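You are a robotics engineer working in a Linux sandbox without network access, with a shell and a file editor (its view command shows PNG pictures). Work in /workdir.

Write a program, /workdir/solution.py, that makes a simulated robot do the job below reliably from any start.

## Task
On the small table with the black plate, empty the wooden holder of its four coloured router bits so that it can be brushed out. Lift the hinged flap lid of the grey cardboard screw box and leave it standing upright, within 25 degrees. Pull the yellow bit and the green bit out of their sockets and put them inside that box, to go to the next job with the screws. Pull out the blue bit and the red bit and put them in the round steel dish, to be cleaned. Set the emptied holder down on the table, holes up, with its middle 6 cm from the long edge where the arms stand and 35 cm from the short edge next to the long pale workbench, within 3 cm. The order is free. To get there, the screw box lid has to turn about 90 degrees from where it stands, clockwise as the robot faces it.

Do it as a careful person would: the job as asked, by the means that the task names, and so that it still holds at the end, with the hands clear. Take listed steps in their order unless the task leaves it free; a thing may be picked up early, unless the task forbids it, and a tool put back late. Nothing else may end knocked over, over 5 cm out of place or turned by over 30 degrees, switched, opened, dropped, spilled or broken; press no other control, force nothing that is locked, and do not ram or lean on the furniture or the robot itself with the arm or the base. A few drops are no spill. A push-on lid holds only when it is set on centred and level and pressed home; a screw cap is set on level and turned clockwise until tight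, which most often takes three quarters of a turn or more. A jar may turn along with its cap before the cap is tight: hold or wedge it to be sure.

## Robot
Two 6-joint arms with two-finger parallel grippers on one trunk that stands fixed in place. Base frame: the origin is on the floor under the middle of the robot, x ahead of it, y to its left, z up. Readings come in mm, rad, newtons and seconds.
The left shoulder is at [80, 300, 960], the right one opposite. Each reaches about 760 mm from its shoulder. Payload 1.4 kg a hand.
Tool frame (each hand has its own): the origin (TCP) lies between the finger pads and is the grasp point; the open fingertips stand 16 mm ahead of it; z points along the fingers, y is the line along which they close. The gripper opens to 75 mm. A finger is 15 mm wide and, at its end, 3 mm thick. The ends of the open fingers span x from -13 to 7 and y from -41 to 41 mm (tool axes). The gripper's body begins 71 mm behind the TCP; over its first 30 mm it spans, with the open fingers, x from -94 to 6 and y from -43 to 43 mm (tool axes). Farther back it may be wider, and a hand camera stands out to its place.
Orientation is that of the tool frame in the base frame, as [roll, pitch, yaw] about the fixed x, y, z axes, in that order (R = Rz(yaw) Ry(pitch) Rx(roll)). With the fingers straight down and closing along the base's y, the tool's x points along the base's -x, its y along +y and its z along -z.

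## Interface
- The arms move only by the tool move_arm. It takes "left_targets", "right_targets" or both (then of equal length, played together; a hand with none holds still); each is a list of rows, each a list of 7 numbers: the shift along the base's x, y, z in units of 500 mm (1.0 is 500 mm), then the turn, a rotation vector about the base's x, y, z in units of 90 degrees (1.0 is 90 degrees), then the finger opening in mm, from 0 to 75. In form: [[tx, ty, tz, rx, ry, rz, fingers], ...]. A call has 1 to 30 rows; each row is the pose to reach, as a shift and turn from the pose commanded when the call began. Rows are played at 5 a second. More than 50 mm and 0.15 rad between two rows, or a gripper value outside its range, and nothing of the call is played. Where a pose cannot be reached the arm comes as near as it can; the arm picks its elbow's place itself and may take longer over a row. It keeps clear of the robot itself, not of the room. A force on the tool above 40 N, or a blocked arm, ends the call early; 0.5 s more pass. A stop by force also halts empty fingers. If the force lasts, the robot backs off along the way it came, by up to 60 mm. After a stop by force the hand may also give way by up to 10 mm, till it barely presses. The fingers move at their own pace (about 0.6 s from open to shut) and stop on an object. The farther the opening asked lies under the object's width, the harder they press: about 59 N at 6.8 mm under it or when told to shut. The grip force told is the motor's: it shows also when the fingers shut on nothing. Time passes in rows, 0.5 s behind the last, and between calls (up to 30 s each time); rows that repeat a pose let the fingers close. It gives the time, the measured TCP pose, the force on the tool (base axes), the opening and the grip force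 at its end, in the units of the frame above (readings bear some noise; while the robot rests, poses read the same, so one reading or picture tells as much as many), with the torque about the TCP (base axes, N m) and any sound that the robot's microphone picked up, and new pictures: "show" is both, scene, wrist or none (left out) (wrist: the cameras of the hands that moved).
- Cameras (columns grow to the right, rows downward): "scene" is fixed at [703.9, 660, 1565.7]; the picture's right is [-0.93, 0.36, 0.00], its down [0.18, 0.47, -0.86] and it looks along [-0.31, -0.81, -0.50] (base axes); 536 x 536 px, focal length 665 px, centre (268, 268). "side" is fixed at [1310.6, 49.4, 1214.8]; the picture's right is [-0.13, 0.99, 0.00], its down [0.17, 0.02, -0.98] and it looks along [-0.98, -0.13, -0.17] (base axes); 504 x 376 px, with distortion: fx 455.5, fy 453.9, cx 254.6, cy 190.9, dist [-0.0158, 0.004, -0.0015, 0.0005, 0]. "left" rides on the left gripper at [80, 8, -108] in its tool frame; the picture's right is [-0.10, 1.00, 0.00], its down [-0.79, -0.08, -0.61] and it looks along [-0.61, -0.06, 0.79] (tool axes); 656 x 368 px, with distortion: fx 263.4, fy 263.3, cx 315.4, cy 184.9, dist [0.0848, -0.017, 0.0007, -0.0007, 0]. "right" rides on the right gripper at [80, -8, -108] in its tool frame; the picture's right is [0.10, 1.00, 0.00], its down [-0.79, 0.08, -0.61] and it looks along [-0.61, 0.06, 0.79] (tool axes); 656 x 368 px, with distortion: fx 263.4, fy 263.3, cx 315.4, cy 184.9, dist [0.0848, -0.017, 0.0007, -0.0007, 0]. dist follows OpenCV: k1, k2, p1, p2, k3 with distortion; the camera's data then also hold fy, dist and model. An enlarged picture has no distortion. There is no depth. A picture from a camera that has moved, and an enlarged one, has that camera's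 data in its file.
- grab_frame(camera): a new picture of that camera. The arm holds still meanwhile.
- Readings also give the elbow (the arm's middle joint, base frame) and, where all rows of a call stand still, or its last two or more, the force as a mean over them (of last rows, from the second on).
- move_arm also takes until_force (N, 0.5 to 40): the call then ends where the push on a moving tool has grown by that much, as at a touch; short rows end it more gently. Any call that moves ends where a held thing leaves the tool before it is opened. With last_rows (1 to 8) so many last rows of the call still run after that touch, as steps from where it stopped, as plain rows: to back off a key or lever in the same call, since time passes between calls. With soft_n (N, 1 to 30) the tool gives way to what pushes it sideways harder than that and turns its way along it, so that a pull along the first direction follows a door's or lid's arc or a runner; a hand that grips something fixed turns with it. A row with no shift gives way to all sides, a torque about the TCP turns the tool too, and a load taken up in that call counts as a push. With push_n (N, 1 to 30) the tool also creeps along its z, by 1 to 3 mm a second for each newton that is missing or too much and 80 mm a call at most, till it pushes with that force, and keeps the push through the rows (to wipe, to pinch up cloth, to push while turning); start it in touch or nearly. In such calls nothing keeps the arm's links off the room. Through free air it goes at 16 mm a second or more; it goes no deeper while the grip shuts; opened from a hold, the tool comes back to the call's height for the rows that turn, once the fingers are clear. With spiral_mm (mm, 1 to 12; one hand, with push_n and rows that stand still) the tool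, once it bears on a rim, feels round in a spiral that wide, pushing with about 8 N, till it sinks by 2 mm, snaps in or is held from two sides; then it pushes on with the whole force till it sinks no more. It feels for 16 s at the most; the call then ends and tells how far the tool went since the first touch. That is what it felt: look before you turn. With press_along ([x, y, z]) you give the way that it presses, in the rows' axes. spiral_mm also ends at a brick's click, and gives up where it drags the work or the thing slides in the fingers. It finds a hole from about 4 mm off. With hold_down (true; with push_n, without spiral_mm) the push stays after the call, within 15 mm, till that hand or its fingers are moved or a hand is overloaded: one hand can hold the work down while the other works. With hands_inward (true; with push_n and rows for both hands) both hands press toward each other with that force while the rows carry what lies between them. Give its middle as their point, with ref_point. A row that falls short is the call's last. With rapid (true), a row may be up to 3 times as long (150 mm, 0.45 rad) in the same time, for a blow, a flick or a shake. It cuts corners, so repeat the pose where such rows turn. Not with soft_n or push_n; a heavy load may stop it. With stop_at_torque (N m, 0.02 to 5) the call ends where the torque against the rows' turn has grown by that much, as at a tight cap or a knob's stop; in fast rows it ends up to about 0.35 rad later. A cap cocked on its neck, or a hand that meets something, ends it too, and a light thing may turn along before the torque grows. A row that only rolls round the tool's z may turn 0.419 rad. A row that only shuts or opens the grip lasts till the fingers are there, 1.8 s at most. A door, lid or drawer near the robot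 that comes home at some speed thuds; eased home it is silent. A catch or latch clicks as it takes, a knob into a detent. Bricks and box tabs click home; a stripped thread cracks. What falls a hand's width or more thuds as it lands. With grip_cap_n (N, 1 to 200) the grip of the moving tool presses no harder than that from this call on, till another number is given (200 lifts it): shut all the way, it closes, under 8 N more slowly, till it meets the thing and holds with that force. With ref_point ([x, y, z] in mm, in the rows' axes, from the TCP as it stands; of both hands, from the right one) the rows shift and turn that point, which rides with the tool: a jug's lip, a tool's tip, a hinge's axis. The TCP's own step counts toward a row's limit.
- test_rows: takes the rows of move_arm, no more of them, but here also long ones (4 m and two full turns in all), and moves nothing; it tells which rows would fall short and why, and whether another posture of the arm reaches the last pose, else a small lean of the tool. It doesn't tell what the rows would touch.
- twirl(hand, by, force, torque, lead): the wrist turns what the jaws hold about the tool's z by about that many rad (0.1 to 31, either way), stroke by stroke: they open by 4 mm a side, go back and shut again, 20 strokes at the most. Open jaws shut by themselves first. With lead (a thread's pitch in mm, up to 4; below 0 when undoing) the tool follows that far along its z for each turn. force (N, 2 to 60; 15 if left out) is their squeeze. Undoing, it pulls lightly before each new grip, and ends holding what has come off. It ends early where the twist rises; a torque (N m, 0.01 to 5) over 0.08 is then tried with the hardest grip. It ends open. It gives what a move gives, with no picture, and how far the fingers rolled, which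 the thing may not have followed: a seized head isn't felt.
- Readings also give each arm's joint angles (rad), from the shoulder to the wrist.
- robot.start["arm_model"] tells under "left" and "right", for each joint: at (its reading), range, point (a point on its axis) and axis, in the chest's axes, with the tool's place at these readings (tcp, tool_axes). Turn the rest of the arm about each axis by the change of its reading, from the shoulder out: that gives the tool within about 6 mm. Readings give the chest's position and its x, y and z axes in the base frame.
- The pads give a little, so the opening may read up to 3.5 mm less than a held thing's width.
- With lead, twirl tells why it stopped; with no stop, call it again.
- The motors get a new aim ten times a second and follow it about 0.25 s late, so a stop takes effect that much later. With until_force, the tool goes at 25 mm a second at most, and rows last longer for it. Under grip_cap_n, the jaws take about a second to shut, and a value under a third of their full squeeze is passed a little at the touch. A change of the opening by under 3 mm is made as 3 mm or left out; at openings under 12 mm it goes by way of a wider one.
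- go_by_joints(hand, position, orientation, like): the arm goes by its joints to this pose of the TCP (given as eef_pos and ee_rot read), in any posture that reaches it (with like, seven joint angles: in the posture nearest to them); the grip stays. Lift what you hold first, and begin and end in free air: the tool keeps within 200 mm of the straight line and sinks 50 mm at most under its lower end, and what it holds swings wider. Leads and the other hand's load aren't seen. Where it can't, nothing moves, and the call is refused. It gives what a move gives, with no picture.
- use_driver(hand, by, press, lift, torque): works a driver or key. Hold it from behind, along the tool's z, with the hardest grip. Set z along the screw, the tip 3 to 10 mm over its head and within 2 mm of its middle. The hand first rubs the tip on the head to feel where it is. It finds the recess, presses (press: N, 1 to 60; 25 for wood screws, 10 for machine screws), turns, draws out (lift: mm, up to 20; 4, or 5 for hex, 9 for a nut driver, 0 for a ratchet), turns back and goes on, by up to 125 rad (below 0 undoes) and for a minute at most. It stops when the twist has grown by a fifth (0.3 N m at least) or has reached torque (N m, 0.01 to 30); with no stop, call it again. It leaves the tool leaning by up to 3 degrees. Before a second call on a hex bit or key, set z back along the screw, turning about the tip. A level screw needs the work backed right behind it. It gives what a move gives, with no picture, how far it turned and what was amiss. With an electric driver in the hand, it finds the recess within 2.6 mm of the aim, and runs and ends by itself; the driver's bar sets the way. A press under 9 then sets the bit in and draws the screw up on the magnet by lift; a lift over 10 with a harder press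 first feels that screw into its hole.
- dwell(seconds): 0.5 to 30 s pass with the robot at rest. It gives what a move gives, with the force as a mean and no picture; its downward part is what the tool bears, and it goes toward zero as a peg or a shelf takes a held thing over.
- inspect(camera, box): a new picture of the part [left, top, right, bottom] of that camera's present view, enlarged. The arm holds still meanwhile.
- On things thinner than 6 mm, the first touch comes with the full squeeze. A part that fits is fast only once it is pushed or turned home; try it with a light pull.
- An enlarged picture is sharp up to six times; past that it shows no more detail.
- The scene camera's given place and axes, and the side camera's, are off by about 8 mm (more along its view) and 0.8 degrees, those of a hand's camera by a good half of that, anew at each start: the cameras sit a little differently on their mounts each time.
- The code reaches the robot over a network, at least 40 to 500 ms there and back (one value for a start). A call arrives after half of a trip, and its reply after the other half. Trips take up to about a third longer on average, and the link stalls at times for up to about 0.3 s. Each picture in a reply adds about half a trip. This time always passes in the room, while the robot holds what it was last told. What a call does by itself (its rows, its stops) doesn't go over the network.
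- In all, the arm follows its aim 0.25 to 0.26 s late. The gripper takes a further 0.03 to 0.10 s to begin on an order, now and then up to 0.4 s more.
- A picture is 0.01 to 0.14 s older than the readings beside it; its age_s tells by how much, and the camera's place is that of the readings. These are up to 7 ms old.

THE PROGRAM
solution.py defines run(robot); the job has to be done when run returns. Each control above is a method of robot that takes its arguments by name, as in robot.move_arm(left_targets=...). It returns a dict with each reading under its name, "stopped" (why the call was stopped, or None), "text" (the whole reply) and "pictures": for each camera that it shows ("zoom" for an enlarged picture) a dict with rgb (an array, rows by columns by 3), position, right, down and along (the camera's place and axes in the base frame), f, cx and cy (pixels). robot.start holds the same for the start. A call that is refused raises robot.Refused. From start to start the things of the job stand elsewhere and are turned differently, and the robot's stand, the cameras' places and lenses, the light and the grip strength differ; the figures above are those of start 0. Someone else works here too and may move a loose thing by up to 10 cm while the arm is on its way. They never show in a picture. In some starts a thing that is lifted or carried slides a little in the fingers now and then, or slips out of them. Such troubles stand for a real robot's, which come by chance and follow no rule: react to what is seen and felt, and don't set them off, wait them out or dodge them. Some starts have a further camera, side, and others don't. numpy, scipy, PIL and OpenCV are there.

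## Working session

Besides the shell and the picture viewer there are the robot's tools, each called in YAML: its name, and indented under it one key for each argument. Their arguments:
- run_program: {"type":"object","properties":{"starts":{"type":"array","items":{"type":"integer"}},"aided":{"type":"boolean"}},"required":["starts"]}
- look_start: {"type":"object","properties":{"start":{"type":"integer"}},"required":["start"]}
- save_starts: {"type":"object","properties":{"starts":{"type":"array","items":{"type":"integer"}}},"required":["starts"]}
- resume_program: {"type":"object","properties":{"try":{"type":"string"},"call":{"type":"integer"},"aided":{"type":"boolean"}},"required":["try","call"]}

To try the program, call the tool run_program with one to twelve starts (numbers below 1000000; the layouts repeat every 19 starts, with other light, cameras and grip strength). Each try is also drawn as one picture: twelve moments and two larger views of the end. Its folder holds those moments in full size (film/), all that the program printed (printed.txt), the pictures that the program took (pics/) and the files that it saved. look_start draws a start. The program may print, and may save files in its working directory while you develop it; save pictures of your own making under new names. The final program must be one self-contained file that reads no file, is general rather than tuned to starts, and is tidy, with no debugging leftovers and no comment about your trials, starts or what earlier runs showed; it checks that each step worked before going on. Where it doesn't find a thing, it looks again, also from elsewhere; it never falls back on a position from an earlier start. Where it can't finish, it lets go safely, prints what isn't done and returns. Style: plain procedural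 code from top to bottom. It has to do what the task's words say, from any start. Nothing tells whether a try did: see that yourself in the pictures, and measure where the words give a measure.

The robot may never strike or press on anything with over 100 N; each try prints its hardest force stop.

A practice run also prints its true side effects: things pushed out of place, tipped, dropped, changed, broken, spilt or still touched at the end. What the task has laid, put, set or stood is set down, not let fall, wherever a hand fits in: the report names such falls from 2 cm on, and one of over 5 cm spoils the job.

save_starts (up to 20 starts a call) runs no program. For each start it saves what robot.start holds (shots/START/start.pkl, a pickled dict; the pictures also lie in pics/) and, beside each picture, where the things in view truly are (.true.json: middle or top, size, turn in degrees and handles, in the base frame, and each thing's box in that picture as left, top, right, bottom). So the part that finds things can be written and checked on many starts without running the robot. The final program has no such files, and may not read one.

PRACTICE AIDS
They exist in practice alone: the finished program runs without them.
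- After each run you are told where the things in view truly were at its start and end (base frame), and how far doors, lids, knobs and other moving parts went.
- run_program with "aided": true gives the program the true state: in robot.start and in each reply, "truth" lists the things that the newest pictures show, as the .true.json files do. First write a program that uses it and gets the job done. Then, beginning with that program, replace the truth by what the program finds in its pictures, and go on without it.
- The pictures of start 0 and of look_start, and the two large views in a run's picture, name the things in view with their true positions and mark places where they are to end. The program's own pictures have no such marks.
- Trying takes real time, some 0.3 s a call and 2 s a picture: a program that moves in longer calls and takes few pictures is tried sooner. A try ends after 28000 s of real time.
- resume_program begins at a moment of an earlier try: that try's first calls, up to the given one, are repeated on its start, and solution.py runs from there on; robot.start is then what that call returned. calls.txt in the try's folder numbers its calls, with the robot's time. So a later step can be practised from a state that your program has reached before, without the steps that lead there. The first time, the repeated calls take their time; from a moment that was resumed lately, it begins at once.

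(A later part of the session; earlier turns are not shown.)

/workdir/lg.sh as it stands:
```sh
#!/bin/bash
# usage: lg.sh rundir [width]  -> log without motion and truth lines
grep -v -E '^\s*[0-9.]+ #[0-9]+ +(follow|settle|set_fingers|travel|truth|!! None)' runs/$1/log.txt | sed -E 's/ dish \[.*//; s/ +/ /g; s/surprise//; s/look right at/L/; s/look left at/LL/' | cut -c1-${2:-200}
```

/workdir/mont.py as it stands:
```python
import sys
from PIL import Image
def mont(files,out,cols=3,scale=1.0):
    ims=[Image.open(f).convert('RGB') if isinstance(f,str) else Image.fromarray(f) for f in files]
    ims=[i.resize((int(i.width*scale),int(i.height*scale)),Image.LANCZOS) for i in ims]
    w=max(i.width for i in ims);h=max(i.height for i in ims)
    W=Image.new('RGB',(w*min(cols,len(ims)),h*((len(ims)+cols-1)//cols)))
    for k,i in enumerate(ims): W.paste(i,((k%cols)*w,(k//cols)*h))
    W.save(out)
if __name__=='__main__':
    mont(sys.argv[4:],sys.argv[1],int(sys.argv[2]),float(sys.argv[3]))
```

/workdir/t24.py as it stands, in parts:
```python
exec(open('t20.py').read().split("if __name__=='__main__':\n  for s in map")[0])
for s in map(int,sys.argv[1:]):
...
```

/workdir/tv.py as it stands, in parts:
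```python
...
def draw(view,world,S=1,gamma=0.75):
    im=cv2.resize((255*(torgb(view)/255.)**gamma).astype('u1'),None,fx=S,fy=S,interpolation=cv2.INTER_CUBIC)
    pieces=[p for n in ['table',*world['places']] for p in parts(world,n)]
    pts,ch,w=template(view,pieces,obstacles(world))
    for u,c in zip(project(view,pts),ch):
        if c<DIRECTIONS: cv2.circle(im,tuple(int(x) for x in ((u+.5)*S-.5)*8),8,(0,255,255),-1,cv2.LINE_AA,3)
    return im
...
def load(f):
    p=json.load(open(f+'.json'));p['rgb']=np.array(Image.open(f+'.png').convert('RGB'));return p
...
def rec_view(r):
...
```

run_program:
  starts: [0,3,13,5,1,9,14,18]
  aided: true

```text
start 0: the program ran to its end; ended at 430 s after 228 calls; force stops 0; side effects: none; picture: runs/018_start0/film.png
truly, at the start (base frame, mm): screw box lid middle [599.0, -313.0, 945.0], turned to -0.0 degrees (shut 0.0, open 150.0); cove router bit middle [489.0, -221.0, 914.0], turned -50.0 degrees; screw box middle [598.0, -305.0, 912.0], turned -177.0 degrees; flush trim router bit middle [489.0, -253.0, 922.0], turned -30.0 degrees; dovetail router bit middle [489.0, -189.0, 915.0], turned -70.0 degrees; steel parts dish middle [625.0, -65.0, 901.0], turned 136.0 degrees; straight router bit middle [489.0, -157.0, 918.0], turned -90.0 degrees; router bit holder middle [489.0, -205.0, 895.0], turned -90.0 degrees; router table front edge top [400.0, 0.0, 880.0], turned -90.0 degrees; front right middle plate screw middle [487.0, -47.0, 873.0], slid to -0.0 (shut 0.0, open 8.0); front left middle plate screw middle [488.0, 49.0, 873.0], slid to -0.0 (shut 0.0, open 8.0); thick pine board middle [540.0, -660.0, 897.0], turned -87.0 degrees; cream driver bit middle [707.0, 133.0, 909.0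], turned to -0.0 degrees (shut 0.0, open 360.0)
truly, at the end (base frame, mm): screw box lid middle [611.0, -361.0, 993.0], turned to 91.6 degrees (shut 0.0, open 150.0); cove router bit middle [556.0, -293.0, 891.0], turned 8.0 degrees; screw box middle [608.0, -302.0, 912.0], turned -178.0 degrees; flush trim router bit middle [637.0, -289.0, 901.0], turned 0.0 degrees; dovetail router bit middle [643.0, -59.0, 892.0], turned 57.0 degrees; steel parts dish middle [625.0, -65.0, 901.0], turned 136.0 degrees; straight router bit middle [648.0, -38.0, 892.0], turned 43.0 degrees; router bit holder middle [419.0, 4.0, 895.0], turned -70.0 degrees; router table front edge top [400.0, 0.0, 880.0], turned -90.0 degrees; front left middle plate screw middle [488.0, 49.0, 873.0], slid to -0.0 (shut 0.0, open 8.0)
truly, parts that move: screw box lid turns from 0 (shut) to 150 (open) degrees: -0 at the start, -0 to 91.6 on the way, 91.6 at the end; front right middle plate screw slides from 0 (shut) to 8 (open) mm: -0 at the start, -0 to -0 on the way, -0 at the end; front left middle plate screw slides from 0 (shut) to 8 (open) mm: -0 at the start, -0 to -0 on the way, -0 at the end; cream driver bit turns from 0 (shut) to 360 (open) degrees: -0 at the start, -0 to -0 on the way, -0 at the end; back right corner plate screw slides from 0 (shut) to 8 (open) mm: -0 at the start, -0 to -0 on the way, -0 at the end; right side plate screw slides from 0 (shut) to 8 (open) mm: -0 at the start, -0 to -0 on the way, -0 at the end; back left middle plate screw slides from 0 (shut) to 8 (open) mm: -0 at the start, -0 to -0 on the way, -0 at the end; cream driver trigger slides from 0 (shut) to 8 (open) mm: -0 at the start, -0 to -0 on the way, -0 at the end
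the yellow bit into the box: the right hand has lost its hold
the yellow bit into the box: the grip missed the yellow bit
the yellow bit into the box: there is no way to reach it
the yellow bit into the box: there is no way to reach it
the yellow bit into the box: there is no way to reach it
the yellow bit is nowhere to be seen
not done: the yellow bit into the box

start 3: the program ran to its end; ended at 569 s after 256 calls; force stops 0; side effects: none; picture: runs/018_start3/film.png
truly, at the start (base frame, mm): screw box lid middle [620.0, -191.0, 945.0], turned to -0.0 degrees (shut 0.0, open 150.0); cove router bit middle [489.0, -121.0, 914.0], turned -50.0 degrees; screw box middle [628.0, -195.0, 912.0], turned 64.0 degrees; flush trim router bit middle [489.0, -153.0, 922.0], turned -30.0 degrees; dovetail router bit middle [489.0, -89.0, 915.0], turned -70.0 degrees; steel parts dish middle [564.0, 124.0, 901.0], turned -42.0 degrees; straight router bit middle [489.0, -57.0, 918.0], turned -90.0 degrees; router bit holder middle [489.0, -105.0, 895.0], turned -90.0 degrees; router table front edge top [400.0, 100.0, 880.0], turned -90.0 degrees; front left corner plate screw middle [488.0, 245.0, 873.0], slid to -0.0 (shut 0.0, open 8.0); thick pine board middle [540.0, -560.0, 897.0], turned -87.0 degrees; front right middle plate screw middle [487.0, 53.0, 873.0], slid to -0.0 (shut 0.0, open 8.0); cream driver bit middle [707.0, 233.0, 909.0], turned to -0.0 degrees (shut 0.0, open 360.0)
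truly, at the end (base frame, mm): screw box lid middle [574.0, -168.0, 993.0], turned to 92.0 degrees (shut 0.0, open 150.0); cove router bit middle [635.0, -201.0, 906.0], turned 107.0 degrees; screw box middle [628.0, -195.0, 912.0], turned 64.0 degrees; flush trim router bit middle [654.0, -180.0, 900.0], turned -105.0 degrees; dovetail router bit middle [537.0, 133.0, 892.0], turned -11.0 degrees; steel parts dish middle [565.0, 124.0, 901.0], turned -42.0 degrees; straight router bit middle [586.0, 126.0, 892.0], turned -4.0 degrees; router bit holder middle [416.0, 104.0, 895.0], turned -54.0 degrees; router table front edge top [400.0, 100.0, 880.0], turned -90.0 degrees; front left middle plate screw middle [488.0, 149.0, 873.0], slid to -0.0 (shut 0.0, open 8.0); front right corner plate screw middle [487.0, -43.0, 873.0], slid to 0.0 (shut 0.0, open 8.0); thick pine board middle [540.0, -560.0, 897.0], turned -87.0 degrees; front right middle plate screw middle [487.0, 53.0, 873.0], slid to -0.0 (shut 0.0, open 8.0); right side plate screw middle [600.0, -43.0, 873.0], slid to -0.0 (shut 0.0, open 8.0)
truly, parts that move: screw box lid turns from 0 (shut) to 150 (open) degrees: -0 at the start, -0 to 92 on the way, 92 at the end; front left corner plate screw slides from 0 (shut) to 8 (open) mm: -0 at the start, -0 to -0 on the way, -0 at the end; front right middle plate screw slides from 0 (shut) to 8 (open) mm: -0 at the start, -0 to -0 on the way, -0 at the end; cream driver bit turns from 0 (shut) to 360 (open) degrees: -0 at the start, -0 to -0 on the way, -0 at the end; front left middle plate screw slides from 0 (shut) to 8 (open) mm: -0 at the start, -0 to -0 on the way, -0 at the end; left side plate screw slides from 0 (shut) to 8 (open) mm: -0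 at the start, -0 to -0 on the way, -0 at the end; back left corner plate screw slides from 0 (shut) to 8 (open) mm: 3 at the start, 3 to 3 on the way, 3 at the end; right side plate screw slides from 0 (shut) to 8 (open) mm: -0 at the start, -0 to -0 on the way, -0 at the end
the yellow bit into the box: the right hand has lost its hold
the yellow bit into the box: the grip missed the yellow bit
the yellow bit into the box: the grip missed the yellow bit
the holder to its place: the right hand has lost its hold
the holder to its place: the left hand has lost its hold
all done

start 13: the program ran to its end; ended at 295 s after 177 calls; force stops 0; side effects: none; picture: runs/018_start13/film.png
truly, at the start (base frame, mm): screw box lid middle [615.0, -199.0, 945.0], turned to -0.0 degrees (shut 0.0, open 150.0); cove router bit middle [489.0, -121.0, 914.0], turned -50.0 degrees; screw box middle [614.0, -191.0, 912.0], turned -174.0 degrees; flush trim router bit middle [489.0, -153.0, 922.0], turned -30.0 degrees; dovetail router bit middle [489.0, -89.0, 915.0], turned -70.0 degrees; steel parts dish middle [570.0, 125.0, 901.0], turned -165.0 degrees; straight router bit middle [489.0, -57.0, 918.0], turned -90.0 degrees; router bit holder middle [489.0, -105.0, 895.0], turned -90.0 degrees; router table front edge top [400.0, 100.0, 880.0], turned -90.0 degrees; front left corner plate screw middle [488.0, 245.0, 873.0], slid to -0.0 (shut 0.0, open 8.0); thick pine board middle [540.0, -560.0, 897.0], turned -87.0 degrees; front right middle plate screw middle [487.0, 53.0, 873.0], slid to -0.0 (shut 0.0, open 8.0); pencil middle [635.0, -600.0, 884.0], turned -86.0 degrees; cream driver bit middle [707.0, 233.0, 909.0], turned to -0.0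 degrees (shut 0.0, open 360.0); grey rag middle [767.0, -517.0, 908.0], its own corners [[732.0, -454.0, 885.0], [831.0, -526.0, 887.0], [672.0, -630.0, 915.0], [804.0, -493.0, 944.0]], 20% lying open
truly, at the end (base frame, mm): screw box lid middle [621.0, -250.0, 993.0], turned to 91.6 degrees (shut 0.0, open 150.0); cove router bit middle [635.0, -186.0, 910.0], turned -9.0 degrees; screw box middle [614.0, -191.0, 912.0], turned -174.0 degrees; flush trim router bit middle [629.0, -172.0, 899.0], turned 165.0 degrees; dovetail router bit middle [587.0, 112.0, 892.0], turned 164.0 degrees; steel parts dish middle [570.0, 125.0, 901.0], turned -165.0 degrees; straight router bit middle [565.0, 136.0, 892.0], turned -48.0 degrees; router bit holder middle [418.0, 96.0, 895.0], turned -90.0 degrees; router table front edge top [400.0, 100.0, 880.0], turned -90.0 degrees; front right corner plate screw middle [487.0, -43.0, 873.0], slid to -0.0 (shut 0.0, open 8.0); thick pine board middle [540.0, -560.0, 897.0], turned -87.0 degrees; front right middle plate screw middle [487.0, 53.0, 873.0], slid to -0.0 (shut 0.0, open 8.0); right side plate screw middle [600.0, -43.0, 873.0], slid to -0.0 (shut 0.0, open 8.0); pencil middle [635.0, -600.0, 884.0], turned -86.0 degrees
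truly, parts that move: screw box lid turns from 0 (shut) to 150 (open) degrees: -0 at the start, -0 to 91.6 on the way, 91.6 at the end; front left corner plate screw slides from 0 (shut) to 8 (open) mm: -0 at the start, -0 to -0 on the way, -0 at the end; front right middle plate screw slides from 0 (shut) to 8 (open) mm: -0 at the start, -0 to -0 on the way, -0 at the end; cream driver bit turns from 0 (shut) to 360 (open) degrees: -0 at the start, -0 to -0 on the way, -0 at the end; left side plate screw slides from 0 (shut) to 8 (open) mm: -0 at the start, -0 to -0 on the way, -0 at the end; right side plate screw slides from 0 (shut) to 8 (open) mm: -0 at the start, -0 to -0 on the way, -0 at the end; cream driver trigger slides from 0 (shut) to 8 (open) mm: -0 at the start, -0 to -0 on the way, -0 at the end; cream driver direction switch slides from -4 (shut) to 4 (open) mm: -4 at the start, -4 to -4 on the way, -4 at the end
the holder to its place: the right hand has lost its hold
all done

start 5: the program ran to its end; ended at 427 s after 263 calls; force stops 0; side effects: none; picture: runs/018_start5/film.png
truly, at the start (base frame, mm): screw box lid middle [636.0, -183.0, 945.0], turned to -0.0 degrees (shut 0.0, open 150.0); cove router bit middle [489.0, -121.0, 914.0], turned -50.0 degrees; screw box middle [628.0, -185.0, 912.0], turned -76.0 degrees; flush trim router bit middle [489.0, -153.0, 922.0], turned -30.0 degrees; dovetail router bit middle [489.0, -89.0, 915.0], turned -70.0 degrees; steel parts dish middle [626.0, 74.0, 901.0], turned 28.0 degrees; straight router bit middle [489.0, -57.0, 918.0], turned -90.0 degrees; router bit holder middle [489.0, -105.0, 895.0], turned -90.0 degrees; router table front edge top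 [400.0, 100.0, 880.0], turned -90.0 degrees; thick pine board middle [540.0, -560.0, 897.0], turned -87.0 degrees; cream driver bit middle [707.0, 233.0, 909.0], turned to -0.0 degrees (shut 0.0, open 360.0)
truly, at the end (base frame, mm): screw box lid middle [686.0, -176.0, 993.0], turned to 91.0 degrees (shut 0.0, open 150.0); cove router bit middle [637.0, -184.0, 906.0], turned 176.0 degrees; screw box middle [629.0, -194.0, 912.0], turned -72.0 degrees; flush trim router bit middle [627.0, -219.0, 901.0], turned 120.0 degrees; dovetail router bit middle [628.0, 97.0, 892.0], turned -52.0 degrees; steel parts dish middle [626.0, 74.0, 901.0], turned 28.0 degrees; straight router bit middle [783.0, -133.0, 887.0], turned 153.0 degrees; router bit holder middle [419.0, 98.0, 895.0], turned -110.0 degrees; router table front edge top [400.0, 100.0, 880.0], turned -90.0 degrees; front left corner plate screw middle [488.0, 245.0, 873.0], slid to -0.0 (shut 0.0, open 8.0); front left middle plate screw middle [488.0, 149.0, 873.0], slid to -0.0 (shut 0.0, open 8.0); front right corner plate screw middle [487.0, -43.0, 873.0], slid to -0.0 (shut 0.0, open 8.0); thick pine board middle [540.0, -560.0, 897.0], turned -87.0 degrees; front right middle plate screw middle [487.0, 53.0, 873.0], slid to -0.0 (shut 0.0, open 8.0); right side plate screw middle [600.0, -43.0, 873.0], slid to -0.0 (shut 0.0, open 8.0)
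truly, parts that move: screw box lid turns from 0 (shut) to 150 (open) degrees: -0 at the start, -0 to 91 on the way, 91 at the end; cream driver bit turns from 0 (shut) to 360 (open) degrees: -0 at the start, -0 to -0 on the way, -0 at the end; front left middle plate screw slides from 0 (shut) to 8 (open) mm: -0 at the start, -0 to -0 on the way, -0 at the end; right side plate screw slides from 0 (shut) to 8 (open) mm: -0 at the start, -0 to -0 on the way, -0 at the end; back left middle plate screw slides from 0 (shut) to 8 (open) mm: -0 at the start, -0 to -0 on the way, -0 at the end; front right middle plate screw slides from 0 (shut) to 8 (open) mm: -0 at the start, -0 to -0 on the way, -0 at the end; back right corner plate screw slides from 0 (shut) to 8 (open) mm: -0 at the start, -0 to -0 on the way, -0 at the end; cream driver trigger slides from 0 (shut) to 8 (open) mm: -0 at the start, -0 to -0 on the way, -0 at the end
the red bit into the dish: the left hand has lost its hold
the red bit into the dish: there is no way to reach it
the red bit into the dish: the grip missed the red bit
the red bit into the dish: there is no way to reach it
the red bit into the dish: there is no way to reach it
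the red bit into the dish: there is no way to reach it
the red bit into the dish: there is no way to reach it
the red bit into the dish: there is no way to reach it
the red bit into the dish: there is no way to reach it
the red bit into the dish: there is no way to reach it
the red bit into the dish: there is no way to reach it
the red bit into the dish: there is no way to reach it
not done: the red bit into the dish

start 1: the program ran to its end; ended at 306 s after 196 calls; force stops 0; side effects: none; picture: runs/018_start1/film.png
truly, at the start (base frame, mm): screw box lid middle [737.0, -249.0, 945.0], turned to -0.0 degrees (shut 0.0, open 150.0); cove router bit middle [489.0, -221.0, 914.0], turned -50.0 degrees; screw box middle [736.0, -241.0, 912.0], turned -171.0 degrees; flush trim router bit middle [489.0, -253.0, 922.0], turned -30.0 degrees; dovetail router bit middle [489.0, -189.0, 915.0], turned -70.0 degrees; steel parts dish middle [565.0, 20.0, 901.0], turned -40.0 degrees; straight router bit middle [489.0, -157.0, 918.0], turned -90.0 degrees; router bit holder middle [489.0, -205.0, 895.0], turned -90.0 degrees; router table front edge top [400.0, 0.0, 880.0], turned -90.0 degrees; front right middle plate screw middle [487.0, -47.0, 873.0], slid to -0.0 (shut 0.0, open 8.0); front left middle plate screw middle [488.0, 49.0, 873.0], slid to -0.0 (shut 0.0, open 8.0); thick pine board middle [540.0, -660.0, 897.0], turned -87.0 degrees; cream driver bit middle [707.0, 133.0, 909.0], turned to -0.0 degrees (shut 0.0, open 360.0)
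truly, at the end (base frame, mm): screw box lid middle [745.0, -299.0, 993.0], turned to 90.2 degrees (shut 0.0, open 150.0); cove router bit middle [732.0, -237.0, 905.0], turned -101.0 degrees; screw box middle [736.0, -241.0, 912.0], turned -171.0 degrees; flush trim router bit middle [729.0, -205.0, 901.0], turned -100.0 degrees; dovetail router bit middle [570.0, 19.0, 892.0], turned -6.0 degrees; steel parts dish middle [565.0, 20.0, 901.0], turned -40.0 degrees; straight router bit middle [598.0, 31.0, 892.0], turned 18.0 degrees; router bit holder middle [418.0, -1.0, 895.0], turned -75.0 degrees; router table front edge top [400.0, 0.0, 880.0], turned -90.0 degrees; front left middle plate screw middle [488.0, 49.0, 873.0], slid to -0.0 (shut 0.0, open 8.0); right side plate screw middle [600.0, -143.0, 873.0], slid to -0.0 (shut 0.0, open 8.0)
truly, parts that move: screw box lid turns from 0 (shut) to 150 (open) degrees: -0 at the start, -0 to 90.2 on the way, 90.2 at the end; front right middle plate screw slides from 0 (shut) to 8 (open) mm: -0 at the start, -0 to -0 on the way, -0 at the end; front left middle plate screw slides from 0 (shut) to 8 (open) mm: -0 at the start, -0 to -0 on the way, -0 at the end; cream driver bit turns from 0 (shut) to 360 (open) degrees: -0 at the start, -0 to -0 on the way, -0 at the end; front left corner plate screw slides from 0 (shut) to 8 (open) mm: -0 at the start, -0 to -0 on the way, -0 at the end; left side plate screw slides from 0 (shut) to 8 (open) mm: -0 at the start, -0 to -0 on the way, -0 at the end; back left corner plate screw slides from 0 (shut) to 8 (open) mm: 3 at the start, 3 to 3 on the way, 3 at the end; right side plate screw slides from 0 (shut) to 8 (open) mm: -0 at the start, -0 to -0 on the way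, -0 at the end
the blue bit into the dish: the right hand has lost its hold
the blue bit into the dish: the right arm is held 11 mm off its way
the yellow bit was let go in the box and is nowhere else to be seen
all done

start 9: the program ran to its end; ended at 225 s after 147 calls; force stops 0; side effects: none; picture: runs/018_start9/film.png
truly, at the start (base frame, mm): screw box lid middle [749.0, -279.0, 945.0], turned to -0.0 degrees (shut 0.0, open 150.0); cove router bit middle [539.0, -221.0, 914.0], turned -50.0 degrees; screw box middle [741.0, -276.0, 912.0], turned -112.0 degrees; flush trim router bit middle [539.0, -253.0, 922.0], turned -30.0 degrees; dovetail router bit middle [539.0, -189.0, 915.0], turned -70.0 degrees; steel parts dish middle [615.0, -37.0, 901.0], turned -12.0 degrees; straight router bit middle [539.0, -157.0, 918.0], turned -90.0 degrees; router bit holder middle [539.0, -205.0, 895.0], turned -90.0 degrees; router table front edge top [450.0, 0.0, 880.0], turned -90.0 degrees
truly, at the end (base frame, mm): screw box lid middle [798.0, -299.0, 993.0], turned to 93.1 degrees (shut 0.0, open 150.0); cove router bit middle [749.0, -271.0, 912.0], turned 141.0 degrees; screw box middle [741.0, -276.0, 912.0], turned -112.0 degrees; flush trim router bit middle [741.0, -261.0, 900.0], turned 40.0 degrees; dovetail router bit middle [649.0, -17.0, 892.0], turned -146.0 degrees; steel parts dish middle [620.0, -37.0, 901.0], turned -13.0 degrees; straight router bit middle [590.0, -24.0, 892.0], turned -18.0 degrees; router bit holder middle [470.0, 2.0, 895.0], turned -80.0 degrees; router table front edge top [450.0, 0.0, 880.0], turned -90.0 degrees; vice screw bar middle [-70.0, 601.0, 906.0], turned to -0.0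 degrees (shut 0.0, open 200.0)
truly, parts that move: screw box lid turns from 0 (shut) to 150 (open) degrees: -0 at the start, -0 to 93.1 on the way, 93.1 at the end; front left middle plate screw slides from 0 (shut) to 8 (open) mm: -0 at the start, -0 to -0 on the way, -0 at the end; right side plate screw slides from 0 (shut) to 8 (open) mm: -0 at the start, -0 to -0 on the way, -0 at the end; vice screw bar turns from 0 (shut) to 200 (open) degrees: -0 at the start, -0 to -0 on the way, -0 at the end; cream driver bit turns from 0 (shut) to 360 (open) degrees: -0 at the start, -0 to -0 on the way, -0 at the end; front right middle plate screw slides from 0 (shut) to 8 (open) mm: -0 at the start, -0 to -0 on the way, -0 at the end; back left middle plate screw slides from 0 (shut) to 8 (open) mm: -0 at the start, -0 to -0 on the way, -0 at the end; cream driver trigger slides from 0 (shut) to 8 (open) mm: -0 at the start, -0 to -0 on the way, -0 at the end
the red bit into the dish: the right hand has lost its hold
all done

start 14: the program ran to its end; ended at 295 s after 178 calls; force stops 0; side effects: none; picture: runs/018_start14/film.png
truly, at the start (base frame, mm): screw box lid middle [653.0, -146.0, 945.0], turned to -0.0 degrees (shut 0.0, open 150.0); cove router bit middle [489.0, -121.0, 914.0], turned -50.0 degrees; screw box middle [653.0, -137.0, 912.0], turned 179.0 degrees; flush trim router bit middle [489.0, -153.0, 922.0], turned -30.0 degrees; dovetail router bit middle [489.0, -89.0, 915.0], turned -70.0 degrees; steel parts dish middle [560.0, 135.0, 901.0], turned 41.0 degrees; straight router bit middle [489.0, -57.0, 918.0], turned -90.0 degrees; router bit holder middle [489.0, -105.0, 895.0], turned -90.0 degrees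; router table front edge top [400.0, 100.0, 880.0], turned -90.0 degrees; thick pine board middle [540.0, -560.0, 897.0], turned -87.0 degrees; front right middle plate screw middle [487.0, 53.0, 873.0], slid to -0.0 (shut 0.0, open 8.0); pencil middle [635.0, -600.0, 884.0], turned -86.0 degrees; cream driver bit middle [707.0, 233.0, 909.0], turned to -0.0 degrees (shut 0.0, open 360.0); grey rag middle [767.0, -517.0, 908.0], its own corners [[732.0, -454.0, 885.0], [831.0, -526.0, 887.0], [672.0, -630.0, 915.0], [804.0, -493.0, 944.0]], 20% lying open
truly, at the end (base frame, mm): screw box lid middle [652.0, -197.0, 993.0], turned to 91.1 degrees (shut 0.0, open 150.0); cove router bit middle [656.0, -146.0, 904.0], turned -82.0 degrees; screw box middle [653.0, -137.0, 912.0], turned 179.0 degrees; flush trim router bit middle [646.0, -117.0, 902.0], turned -42.0 degrees; dovetail router bit middle [567.0, 135.0, 892.0], turned 3.0 degrees; steel parts dish middle [561.0, 135.0, 901.0], turned 41.0 degrees; straight router bit middle [533.0, 148.0, 892.0], turned -19.0 degrees; router bit holder middle [418.0, 100.0, 895.0], turned -95.0 degrees; router table front edge top [400.0, 100.0, 880.0], turned -90.0 degrees; front right corner plate screw middle [487.0, -43.0, 873.0], slid to -0.0 (shut 0.0, open 8.0); thick pine board middle [540.0, -560.0, 897.0], turned -87.0 degrees; front right middle plate screw middle [487.0, 53.0, 873.0], slid to -0.0 (shut 0.0, open 8.0); right side plate screw middle [600.0, -43.0, 873.0], slid to -0.0 (shut 0.0, open 8.0); pencil middle [635.0, -600.0, 884.0], turned -86.0 degrees
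truly, parts that move: screw box lid turns from 0 (shut) to 150 (open) degrees: -0 at the start, -0 to 91.1 on the way, 91.1 at the end; front right middle plate screw slides from 0 (shut) to 8 (open) mm: -0 at the start, -0 to -0 on the way, -0 at the end; cream driver bit turns from 0 (shut) to 360 (open) degrees: -0 at the start, -0 to -0 on the way, -0 at the end; front left corner plate screw slides from 0 (shut) to 8 (open) mm: -0 at the start, -0 to -0 on the way, -0 at the end; front left middle plate screw slides from 0 (shut) to 8 (open) mm: -0 at the start, -0 to -0 on the way, -0 at the end; left side plate screw slides from 0 (shut) to 8 (open) mm: -0 at the start, -0 to -0 on the way, -0 at the end; right side plate screw slides from 0 (shut) to 8 (open) mm: -0 at the start, -0 to -0 on the way, -0 at the end; back right corner plate screw slides from 0 (shut) to 8 (open) mm: -0 at the start, -0 to -0 on the way, -0 at the end
the blue bit into the dish: the right hand has lost its hold
all done

start 18: the program ran to its end; ended at 262 s after 142 calls; force stops 0; side effects: none; picture: runs/018_start18/film.png
truly, at the start (base frame, mm): screw box lid middle [689.0, -140.0, 945.0], turned to -0.0 degrees (shut 0.0, open 150.0); cove router bit middle [489.0, -121.0, 914.0], turned -50.0 degrees; screw box middle [681.0, -136.0, 912.0], turned -116.0 degrees; flush trim router bit middle [489.0, -153.0, 922.0], turned -30.0 degrees; dovetail router bit middle [489.0, -89.0, 915.0], turned -70.0 degrees; steel parts dish middle [665.0, 65.0, 901.0], turned 81.0 degrees; straight router bit middle [489.0, -57.0, 918.0], turned -90.0 degrees; router bit holder middle [489.0, -105.0, 895.0], turned -90.0 degrees; router table front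 edge top [400.0, 100.0, 880.0], turned -90.0 degrees; thick pine board middle [540.0, -560.0, 897.0], turned -87.0 degrees; front right middle plate screw middle [487.0, 53.0, 873.0], slid to -0.0 (shut 0.0, open 8.0); pencil middle [635.0, -600.0, 884.0], turned -86.0 degrees; cream driver bit middle [707.0, 233.0, 909.0], turned to -0.0 degrees (shut 0.0, open 360.0); grey rag middle [767.0, -517.0, 908.0], its own corners [[732.0, -454.0, 885.0], [831.0, -526.0, 887.0], [672.0, -630.0, 915.0], [804.0, -493.0, 944.0]], 20% lying open
truly, at the end (base frame, mm): screw box lid middle [735.0, -162.0, 993.0], turned to 91.4 degrees (shut 0.0, open 150.0); cove router bit middle [693.0, -130.0, 912.0], turned -22.0 degrees; screw box middle [681.0, -136.0, 912.0], turned -116.0 degrees; flush trim router bit middle [699.0, -127.0, 899.0], turned 92.0 degrees; dovetail router bit middle [660.0, 55.0, 892.0], turned -69.0 degrees; steel parts dish middle [666.0, 65.0, 901.0], turned 81.0 degrees; straight router bit middle [697.0, 71.0, 892.0], turned -163.0 degrees; router bit holder middle [420.0, 99.0, 895.0], turned -110.0 degrees; router table front edge top [400.0, 100.0, 880.0], turned -90.0 degrees; front right corner plate screw middle [487.0, -43.0, 873.0], slid to -0.0 (shut 0.0, open 8.0); thick pine board middle [540.0, -560.0, 897.0], turned -87.0 degrees; front right middle plate screw middle [487.0, 53.0, 873.0], slid to -0.0 (shut 0.0, open 8.0); left side plate screw middle [599.0, 245.0, 873.0], slid to -0.0 (shut 0.0, open 8.0); right side plate screw middle [600.0, -43.0, 873.0], slid to -0.0 (shut 0.0, open 8.0); pencil middle [635.0, -600.0, 884.0], turned -86.0 degrees
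truly, parts that move: screw box lid turns from 0 (shut) to 150 (open) degrees: -0 at the start, -0 to 91.4 on the way, 91.4 at the end; front right middle plate screw slides from 0 (shut) to 8 (open) mm: -0 at the start, -0 to -0 on the way, -0 at the end; cream driver bit turns from 0 (shut) to 360 (open) degrees: -0 at the start, -0 to -0 on the way, -0 at the end; right side plate screw slides from 0 (shut) to 8 (open) mm: -0 at the start, -0 to -0 on the way, -0 at the end; back right corner plate screw slides from 0 (shut) to 8 (open) mm: -0 at the start, -0 to -0 on the way, -0 at the end; cream driver trigger slides from 0 (shut) to 8 (open) mm: -0 at the start, -0 to -0 on the way, -0 at the end; cream driver direction switch slides from -4 (shut) to 4 (open) mm: -4 at the start, -4 to -4 on the way, -4 at the end; front left corner plate screw slides from 0 (shut) to 8 (open) mm: -0 at the start, -0 to -0 on the way, -0 at the end
the green bit into the box: the right hand has lost its hold
all done
```

```bash
cd /workdir && python ev.py 018 1300 | sed 's/np.str_//g; s/the right hand has lost its hold/LOST/g; s/the left hand has lost its hold/LOST/g; s/ bit into the [a-z]*//g; s/find_in/F/g; s/ f263//g; s/False/0/g; s/True/1/g'; for s in 0:yellow 5:red 3:yellow; do grep -E "truth ${s#*:}" runs/018_start${s%:*}/log.txt | sed -E 's/ +/ /g; s/ now None//; s/truth//' | cut -c1-80 | head -14; done
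```

```text
018_start0 #0 fakes {('yellow'): 11} [3, 7]; #45 FAKE MOVE dish [-33.6 11.4]; #47 ?dish; #49 ?dish; #49 F dish 1; #72 ?box; #76 ?box; #80 ?box; #98 FAKE MOVE holder [ 24.3 -46.9]; #100 ?holder; #102 ?holder; #102 F holder 1; #114 FAKE DROP yellow; #116 the yellow: LOST; #121 F yellow 1; #124 ?yellow; #128 ?yellow; #131 ?yellow; #131 F yellow 0; #133 F yellow f665 0; #135 ?yellow; #135 F yellow 0; #137 F yellow 1; #146 ?yellow; #152 the yellow: the grip missed the yellow bit; #156 ?box,yellow; #158 ?box; #158 F yellow 0; #160 ?box; #160 F yellow 0; #162 ?box; #162 F yellow 1; #164 ?box; #164 F box 1; #166 the yellow: there is no way to reach it; #171 F yellow 1; #171 the yellow: there is no way to reach it; #176 F yellow 1; #201 the yellow: there is no way to reach it; #206 F yellow 0; #208 F yellow 0; #210 F yellow 0; #212 F yellow 0; #214 F yellow 0; #216 F yellow 0; #218 F yellow 0; #219 f
018_start1 #0 fakes {('blue'): 17} [0, 2]; #14 FAKE MOVE holder [45.5 13.7]; #16 ?holder; #18 ?holder; #18 F holder 1; #41 FAKE MOVE holder [45.8 70.1]; #44 ?holder,dish; #46 ?holder; #48 ?holder; #48 F holder 1; #60 FAKE DROP blue; #62 the blue: LOST; #67 F blue 1; #80 the blue: the right arm is held 11 mm off its way; #85 F blue 1; #160 F yellow 0; #162 F yellow 0; #164 F yellow 0; #166 F yellow 0; #168 F yellow 0; #170 F yellow 0; #172 F yellow 0; #174 F yellow f551 0; #174 the yellow bit was let go in the box and is nowhere else to be seen
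018_start3 #0 fakes {('holder'): 8} [3, 4]; #43 FAKE MOVE dish [-43.4 31.2]; #45 ?dish; #47 ?dish; #47 F dish 1; #57 FAKE MOVE holder [ 47.2 -52.3]; #60 ?holder,dish; #62 ?holder; #64 ?holder; #64 F holder 1; #79 lookFAIL; #85 lookFAIL; #91 lookFAIL; #119 the yellow: LOST; #124 F yellow 0; #126 F yellow 0; #128 F yellow 0; #130 F yellow 1; #135 ?yellow; #135 F yellow 1; #146 the yellow: the grip missed the yellow bit; #151 F yellow 1; #162 the yellow: the grip missed the yellow bit; #165 ?yellow; #167 F yellow 1; #200 FAKE DROP holder; #202 the holder to its place: LOST; #207 ?holder; #207 F holder 1; #221 find_grip holder [ 8.3 -0. 12.4] [-0. -2.9 0. ]; #222 the holder to its place: LOST; #225 ?holder; #227 ?holder; #227 F holder 1
018_start5 #0 fakes {('red'): 21} [4, 6]; #30 FAKE DROP red; #32 the red: LOST; #37 F red 0; #39 F red 0; #41 F red 1; #41 the red: there is no way to reach it; #46 F red 0; #48 F red 1; #53 ?red; #53 F red 0; #54 F red f585 0; #56 ?red; #56 F red 1; #58 ?red; #59 F red f585 0; #61 F red 1; #79 the red: the grip missed the red bit; #82 ?red; #84 F red 1; #84 the red: there is no way to reach it; #89 F red 0; #91 F red 0; #93 F red 0; #95 F red 1; #105 FAKE MOVE dish [-26.7 39. ]; #107 ?dish; #109 ?dish; #109 F dish 1; #162 holder moved [-3. -2.  0.]; #197 the red: there is no way to reach it; #202 F red 0; #204 F red 0; #206 F red 0; #208 F red 0; #210 F red 0; #212 F red 0; #215 F red 1; #215 the red: there is no way to reach it; #220 F red 1; #220 the red: there is no way to reach it; #225 F
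018_start9 #0 fakes {('red'): 21} [3, 8]; #29 FAKE DROP red; #31 the red: LOST; #47 FAKE MOVE dish [-48.5 -4.5]; #50 ?dish; #52 ?dish; #52 F dish 1; #104 FAKE MOVE box [-11.9 -26.5]; #106 ?box; #108 F box f544 1; #110 F box f544 1; #112 F box f544 1; #114 F box f544 1
018_start13 #0 fakes {('holder'): 11} [1, 9]; #25 FAKE MOVE dish [-32.4 4.3]; #27 ?dish; #29 ?dish; #29 F dish 1; #61 ?holder; #115 FAKE MOVE holder [38.6 -5.9]; #117 ?holder; #119 ?holder; #119 F holder 1; #133 FAKE DROP holder; #135 the holder to its place: LOST; #140 ?holder; #140 F holder 0; #142 F holder f477 1; #145 holder moved [-14.  77.   0.]; #146 ?holder; #148 ?holder; #148 F holder 1
018_start14 #0 fakes {('blue'): 15} [3, 7]; #51 FAKE MOVE dish [ 0.8 34.8]; #51 FAKE DROP blue; #53 the blue: LOST; #56 ?dish; #58 ?dish; #58 F blue 1; #60 ?dish; #60 F dish 1; #100 FAKE MOVE holder [-46. 4.]; #102 ?holder; #104 ?holder; #104 F holder 1
018_start18 #0 fakes {('green'): 19} [1, 7]; #29 FAKE MOVE dish [23.8 9.3]; #32 ?dish; #34 ?dish; #34 F dish 1; #86 FAKE DROP green; #88 the green: LOST; #93 FAKE MOVE holder [34.7 8.9]; #95 ?holder; #97 ?holder; #97 F holder 1
 78.1 #44  yellow [128. 129. 34.] yaw -50.0 tilt 0
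 210.9 #112  yellow [128. 128. 35.] yaw -50.0 tilt 1
 212.9 #113  yellow [126. 127. 82.] yaw -50.0 tilt 1
 216.5 #115  yellow [181. 45. 11.] yaw 6.0 tilt 79
 288.7 #147  yellow [195. 54. 11.] yaw 10.0 tilt 79
 290.6 #149  yellow [194. 55. 11.] yaw 8.0 tilt 79
 292.1 #150  yellow [196. 57. 11.] yaw 7.0 tilt 79
 368.1 #188  yellow [196. 57. 11.] yaw 8.0 tilt 79
 42.1 #27  red [128. 193. 39.] yaw -90.0 tilt 1
 43.7 #28  red [127. 194. 81.] yaw -90.0 tilt 1
 48.5 #30  red [167. 258. 111.] yaw -30.0 tilt 44
 50.6 #31  red [242. 125. 7.] yaw 21.0 tilt 88
 119.2 #74  red [242. 125. 7.] yaw 20.0 tilt 88
 122.7 #77  red [382. 136. 8.] yaw 171.0 tilt 87
 124.3 #78  red [423. 117. 7.] yaw 153.0 tilt 88
 181.4 #74  yellow [128. 129. 34.] yaw -50.0 tilt 0
 276.5 #116  yellow [128. 129. 35.] yaw -50.0 tilt 0
 279.4 #117  yellow [128. 129. 81.] yaw -50.0 tilt 0
 282.9 #119  yellow [148. 16. 30.] yaw 99.0 tilt 172
 286.0 #120  yellow [147. 20. 28.] yaw 100.0 tilt 180
 339.1 #144  yellow [147. 20. 29.] yaw 100.0 tilt 178
 340.8 #145  yellow [147. 20. 28.] yaw 100.0 tilt 180
 364.9 #156  yellow [144. 15. 28.] yaw 103.0 tilt 155
 368.4 #159  yellow [144. 16. 28.] yaw 103.0 tilt 155
 370.1 #160  yellow [49. 63. 11.] yaw 48.0 tilt 79
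 371.9 #161  yellow [ 9. 42. 11.] yaw -124.0 tilt 79
 407.5 #176  yellow [10. 43. 12.] yaw -125.0 tilt 79
 409.5 #177  yellow [ 8. 41. 56.] yaw -125.0 tilt 78
 415.3 #179  yellow [ 98. 49. 173.] yaw -159.0 tilt 40
```

```bash
cd /workdir && grep -c "lost its hold" runs/0{07,08,09,1}*/log.txt | grep -v ':0' | tr '\n' ' '; echo; grep -l 'FAKE DROP' runs/*/log.txt | wc -l; for r in 018_start3:11[5-9] 015_start54:1[01][0-9] ; do grep -E "#${r#*:} " runs/${r%:*}/log.txt | sed -E 's/ +/ /g' | cut -c1-190 | grep -v ' look ' | head -22; echo; done
```

```text
runs/015_start54/log.txt:2 runs/015_start55/log.txt:1 runs/017_start0/log.txt:2 runs/017_start13/log.txt:2 runs/017_start16/log.txt:1 runs/017_start3/log.txt:2 runs/017_start5/log.txt:2 runs/017_start8/log.txt:2 runs/018_start0/log.txt:1 runs/018_start1/log.txt:1 runs/018_start13/log.txt:1 runs/018_start14/log.txt:1 runs/018_start18/log.txt:1 runs/018_start3/log.txt:3 runs/018_start5/log.txt:1 runs/018_start9/log.txt:1 
14
 274.7 #115 settle right [126.5 127.5 51.9] err [ 0.7 -0.2 -0.2] gap 38.4 F [-6.7, -3.1, -1.5]
 276.5 #116 truth yellow [128. 129. 35.] yaw -50.0 tilt 0 now None
 276.5 #116 set_fingers right [126.3 127.7 51.9] err [ 0.5 0. -0.2] gap 26.2 F [-5.3, -2.2, 0.4]
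 279.4 #117 truth yellow [128. 129. 81.] yaw -50.0 tilt 0 now None
 279.4 #117 truth green [292. 67. 21.] yaw -111.0 tilt 82 now None
 279.4 #117 follow right [126.3 127.5 98.6] err [ 0.5 -0.2 -1.6] gap 26.2 F [-7.2, -1.5, -4.2]
 282.9 #119 !! stopped in row 5 (right hand): the held thing left the tool; the commanded pose is now the measured one ['heard: thud', 'stopped in row 5 (right hand): the held thing left the
 282.9 #119 truth yellow [148. 16. 30.] yaw 99.0 tilt 172 now None
 282.9 #119 truth green [292. 68. 21.] yaw -111.0 tilt 82 now None
 282.9 #119 PRINT the yellow bit into the box: the right hand has lost its hold

 210.6 #100 truth green [302. 67. 37.] yaw -45.0 tilt 58 now None
 210.6 #100 follow right [288.4 78.1 50.5] err [-1.1 1.7 -0.4] gap 11.5 F [0.3, 0.1, -0.1]
 212.3 #101 truth green [301. 68. 33.] yaw -59.0 tilt 62 now None
 212.3 #101 set_fingers right [288.8 78.3 50.8] err [-0.7 1.9 -0. ] gap 24.5 F [0.8, 0.3, 2.0]
 214.6 #102 truth green [309. 78. 21.] yaw 20.0 tilt 90 now None
 214.6 #102 follow right [291. 76.4 110.6] err [1.5 0.1 0.8] gap 24.5 F [0.2, 0.2, -1.7]
 214.6 #103 truth green [309. 78. 21.] yaw 21.0 tilt 90 now None
 214.6 #103 in_goal green True
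 214.6 #103 plan_taking right yellow -4.0 p52 s23 r24 2s
 220.8 #104 truth lid [340. 14. 113.] yaw None tilt None now 92.3
 220.8 #104 travel right [ 60.6 128.3 99.6] err [ 0.8 -2.2 4.5] gap 24.5 F [4.6, 3.3, 2.0]
 223.3 #106 set_fingers right [ 59.7 126.6 100.1] err [ 0.9 -1.8 4.1] gap 38.5 F [2.6, 1.4, 0.7]
 224.7 #107 travel right [ 95. 130.3 84.8] err [ 2.4 -0.2 2.6] gap 38.5 F [-2.0, 0.2, 0.0]
 224.7 #107 settle right [ 95. 130.3 84.8] err [ 2.4 -0.2 2.6] gap 38.5 F [-2.0, 0.2, 0.0]
 224.7 #108 approach right yellow -4.0 p53 s23 r25
 227.8 #109 follow right [126.9 130.7 49.6] err [1.2 0.4 0.4] gap 38.5 F [-3.4, -0.6, 1.0]
 227.8 #109 settle right [126.9 130.7 49.6] err [1.2 0.4 0.4] gap 38.5 F [-3.4, -0.6, 1.0]
 229.4 #110 truth yellow [129. 132. 35.] yaw -50.0 tilt 1 now None
 229.4 #110 set_fingers right [129.1 130.9 52.6] err [3.4 0.5 3.3] gap 26.5 F [-3.2, -0.5, 0.3]
 231.8 #111 !! stopped in row 6 (right hand): the held thing left the tool; the commanded pose is now the measured one ['stopped in row 6 (right hand): the held thing left the tool; the comm
 231.8 #111 truth yellow [126. 131. 34.] yaw -48.0 tilt 0 now None
 231.8 #111 truth green [309. 78. 21.] yaw 20.0 tilt 90 now None
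```

```bash
cd /workdir && cat > t36.py <<'E'
from tv import *
def tile(run,ns,name):
    ims=[]
    for r in pickle.load(open('runs/%s/rec.pkl'%run,'rb')):
        if r['n'] in ns:
            v,w,arm=rec_view(r);w=dict(w,places=r['places']);im=draw(v,w,1,0.7);cv2.putText(im,str(r['n']),(2,14),0,0.5,(255,0,0),1);ims.append(im)
    return ims
if __name__=='__main__':
    ims=[]
    for a in sys.argv[1:]:
        run,ns=a.split(':');ims+=tile(run,eval(ns+','),'')
    ims+=[0*ims[0]]*(-len(ims)%3)
    Image.fromarray(np.vstack([np.hstack(ims[i:i+3]) for i in range(0,len(ims),3)])).save('pics/t36.png')
E
./lg.sh 018_start1 150 | grep -E '#(15[0-9]|16[0-9]) L' ; ./lg.sh 018_start3 150 | grep -E '#(7[5-9]|8[0-5]) L'; python t36.py 018_start1:158,160,162,164,166 018_start3:79
```

```text
 247.3 #151 L [331.5 144.7 109.4]  [-1.7 -1.7 -1.3] [0.1 0.3 0.2] blt 0.70: t0.69/49 b0.73/88
 248.7 #153 L [361.2 143.7 102.5]  [-0.4 2.5 1.7] [ 0.2 -0.1 0.2] blt 0.69: t0.64/36 b0.74/78
 254.4 #157 L [362.8 140.8 102.8]  [-0.4 -0.3 -1.6] [-0.1 0.3 -0.2] blt 0.70: t0.64/31 b0.74/78
 260.7 #160 L [269.6 118.6 138.2]  [-0.8 0.2 0. ] [ 0.3 -0.3 0.3] bt 0.65: t0.69/28 b0.65/139
 262.5 #162 L [186.3 72.8 174.7]  [-0.5 0.7 -0.3] [ 0.3 0.2 -0.2] bhlt 0.69: t0.70/62 h0.67/54 b0.71/139
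 264.7 #164 L [204.3 219.1 177.9]  [1.4 0. 0. ] [-0.4 0.1 -0.1] bdht 0.73: t0.83/90 d0.69/29 h0.74/86 b0.65/66
 267.1 #166 L [ 78.8 73.3 164.1]  [ 0.3 1.6 -1.6] [ 0.3 -0.3 -0. ] bhlt 0.69: t0.77/97 h0.64/93 b0.68/175
 269.4 #168 L [ 96.5 233.1 164.2]  [ 0.9 -2.8 0.2] [-0.4 -0.1 -0. ] dht 0.73: t0.80/150 d0.67/70 h0.63/29
 181.4 #75 L [128.5 95.3 105.8]  [0.3 2.5 0.2] [-0. 0.1 -0.1] bdhlt 0.68: t0.73/132 d0.62/36 h0.69/33 b0.63/39
 188.8 #77 L [278.6 -33.7 107.7]  [-4. 0.7 0.8] [ 0.3 0.3 -0.7] bl 0.62: b0.65/48
 191.7 #79 L [346.1 -7.8 88. ]  [0. 0. 0.] [0. 0. 0.] FAILED 0.00: 
 196.0 #81 L [200.6 14.2 156.6]  [ 2.4 -1. -0.8] [0.3 0.3 0.3] bhlt 0.71: t0.75/53 h0.63/22 b0.73/110
 201.3 #83 L [282.9 -36.7 107.7]  [1.3 2.7 0.7] [ 0. -0.4 -0.1] b 0.59: b0.64/39
 204.2 #85 L [350.7 -12.4 79.6]  [0. 0. 0.] [0. 0. 0.] FAILED 0.00: 
```

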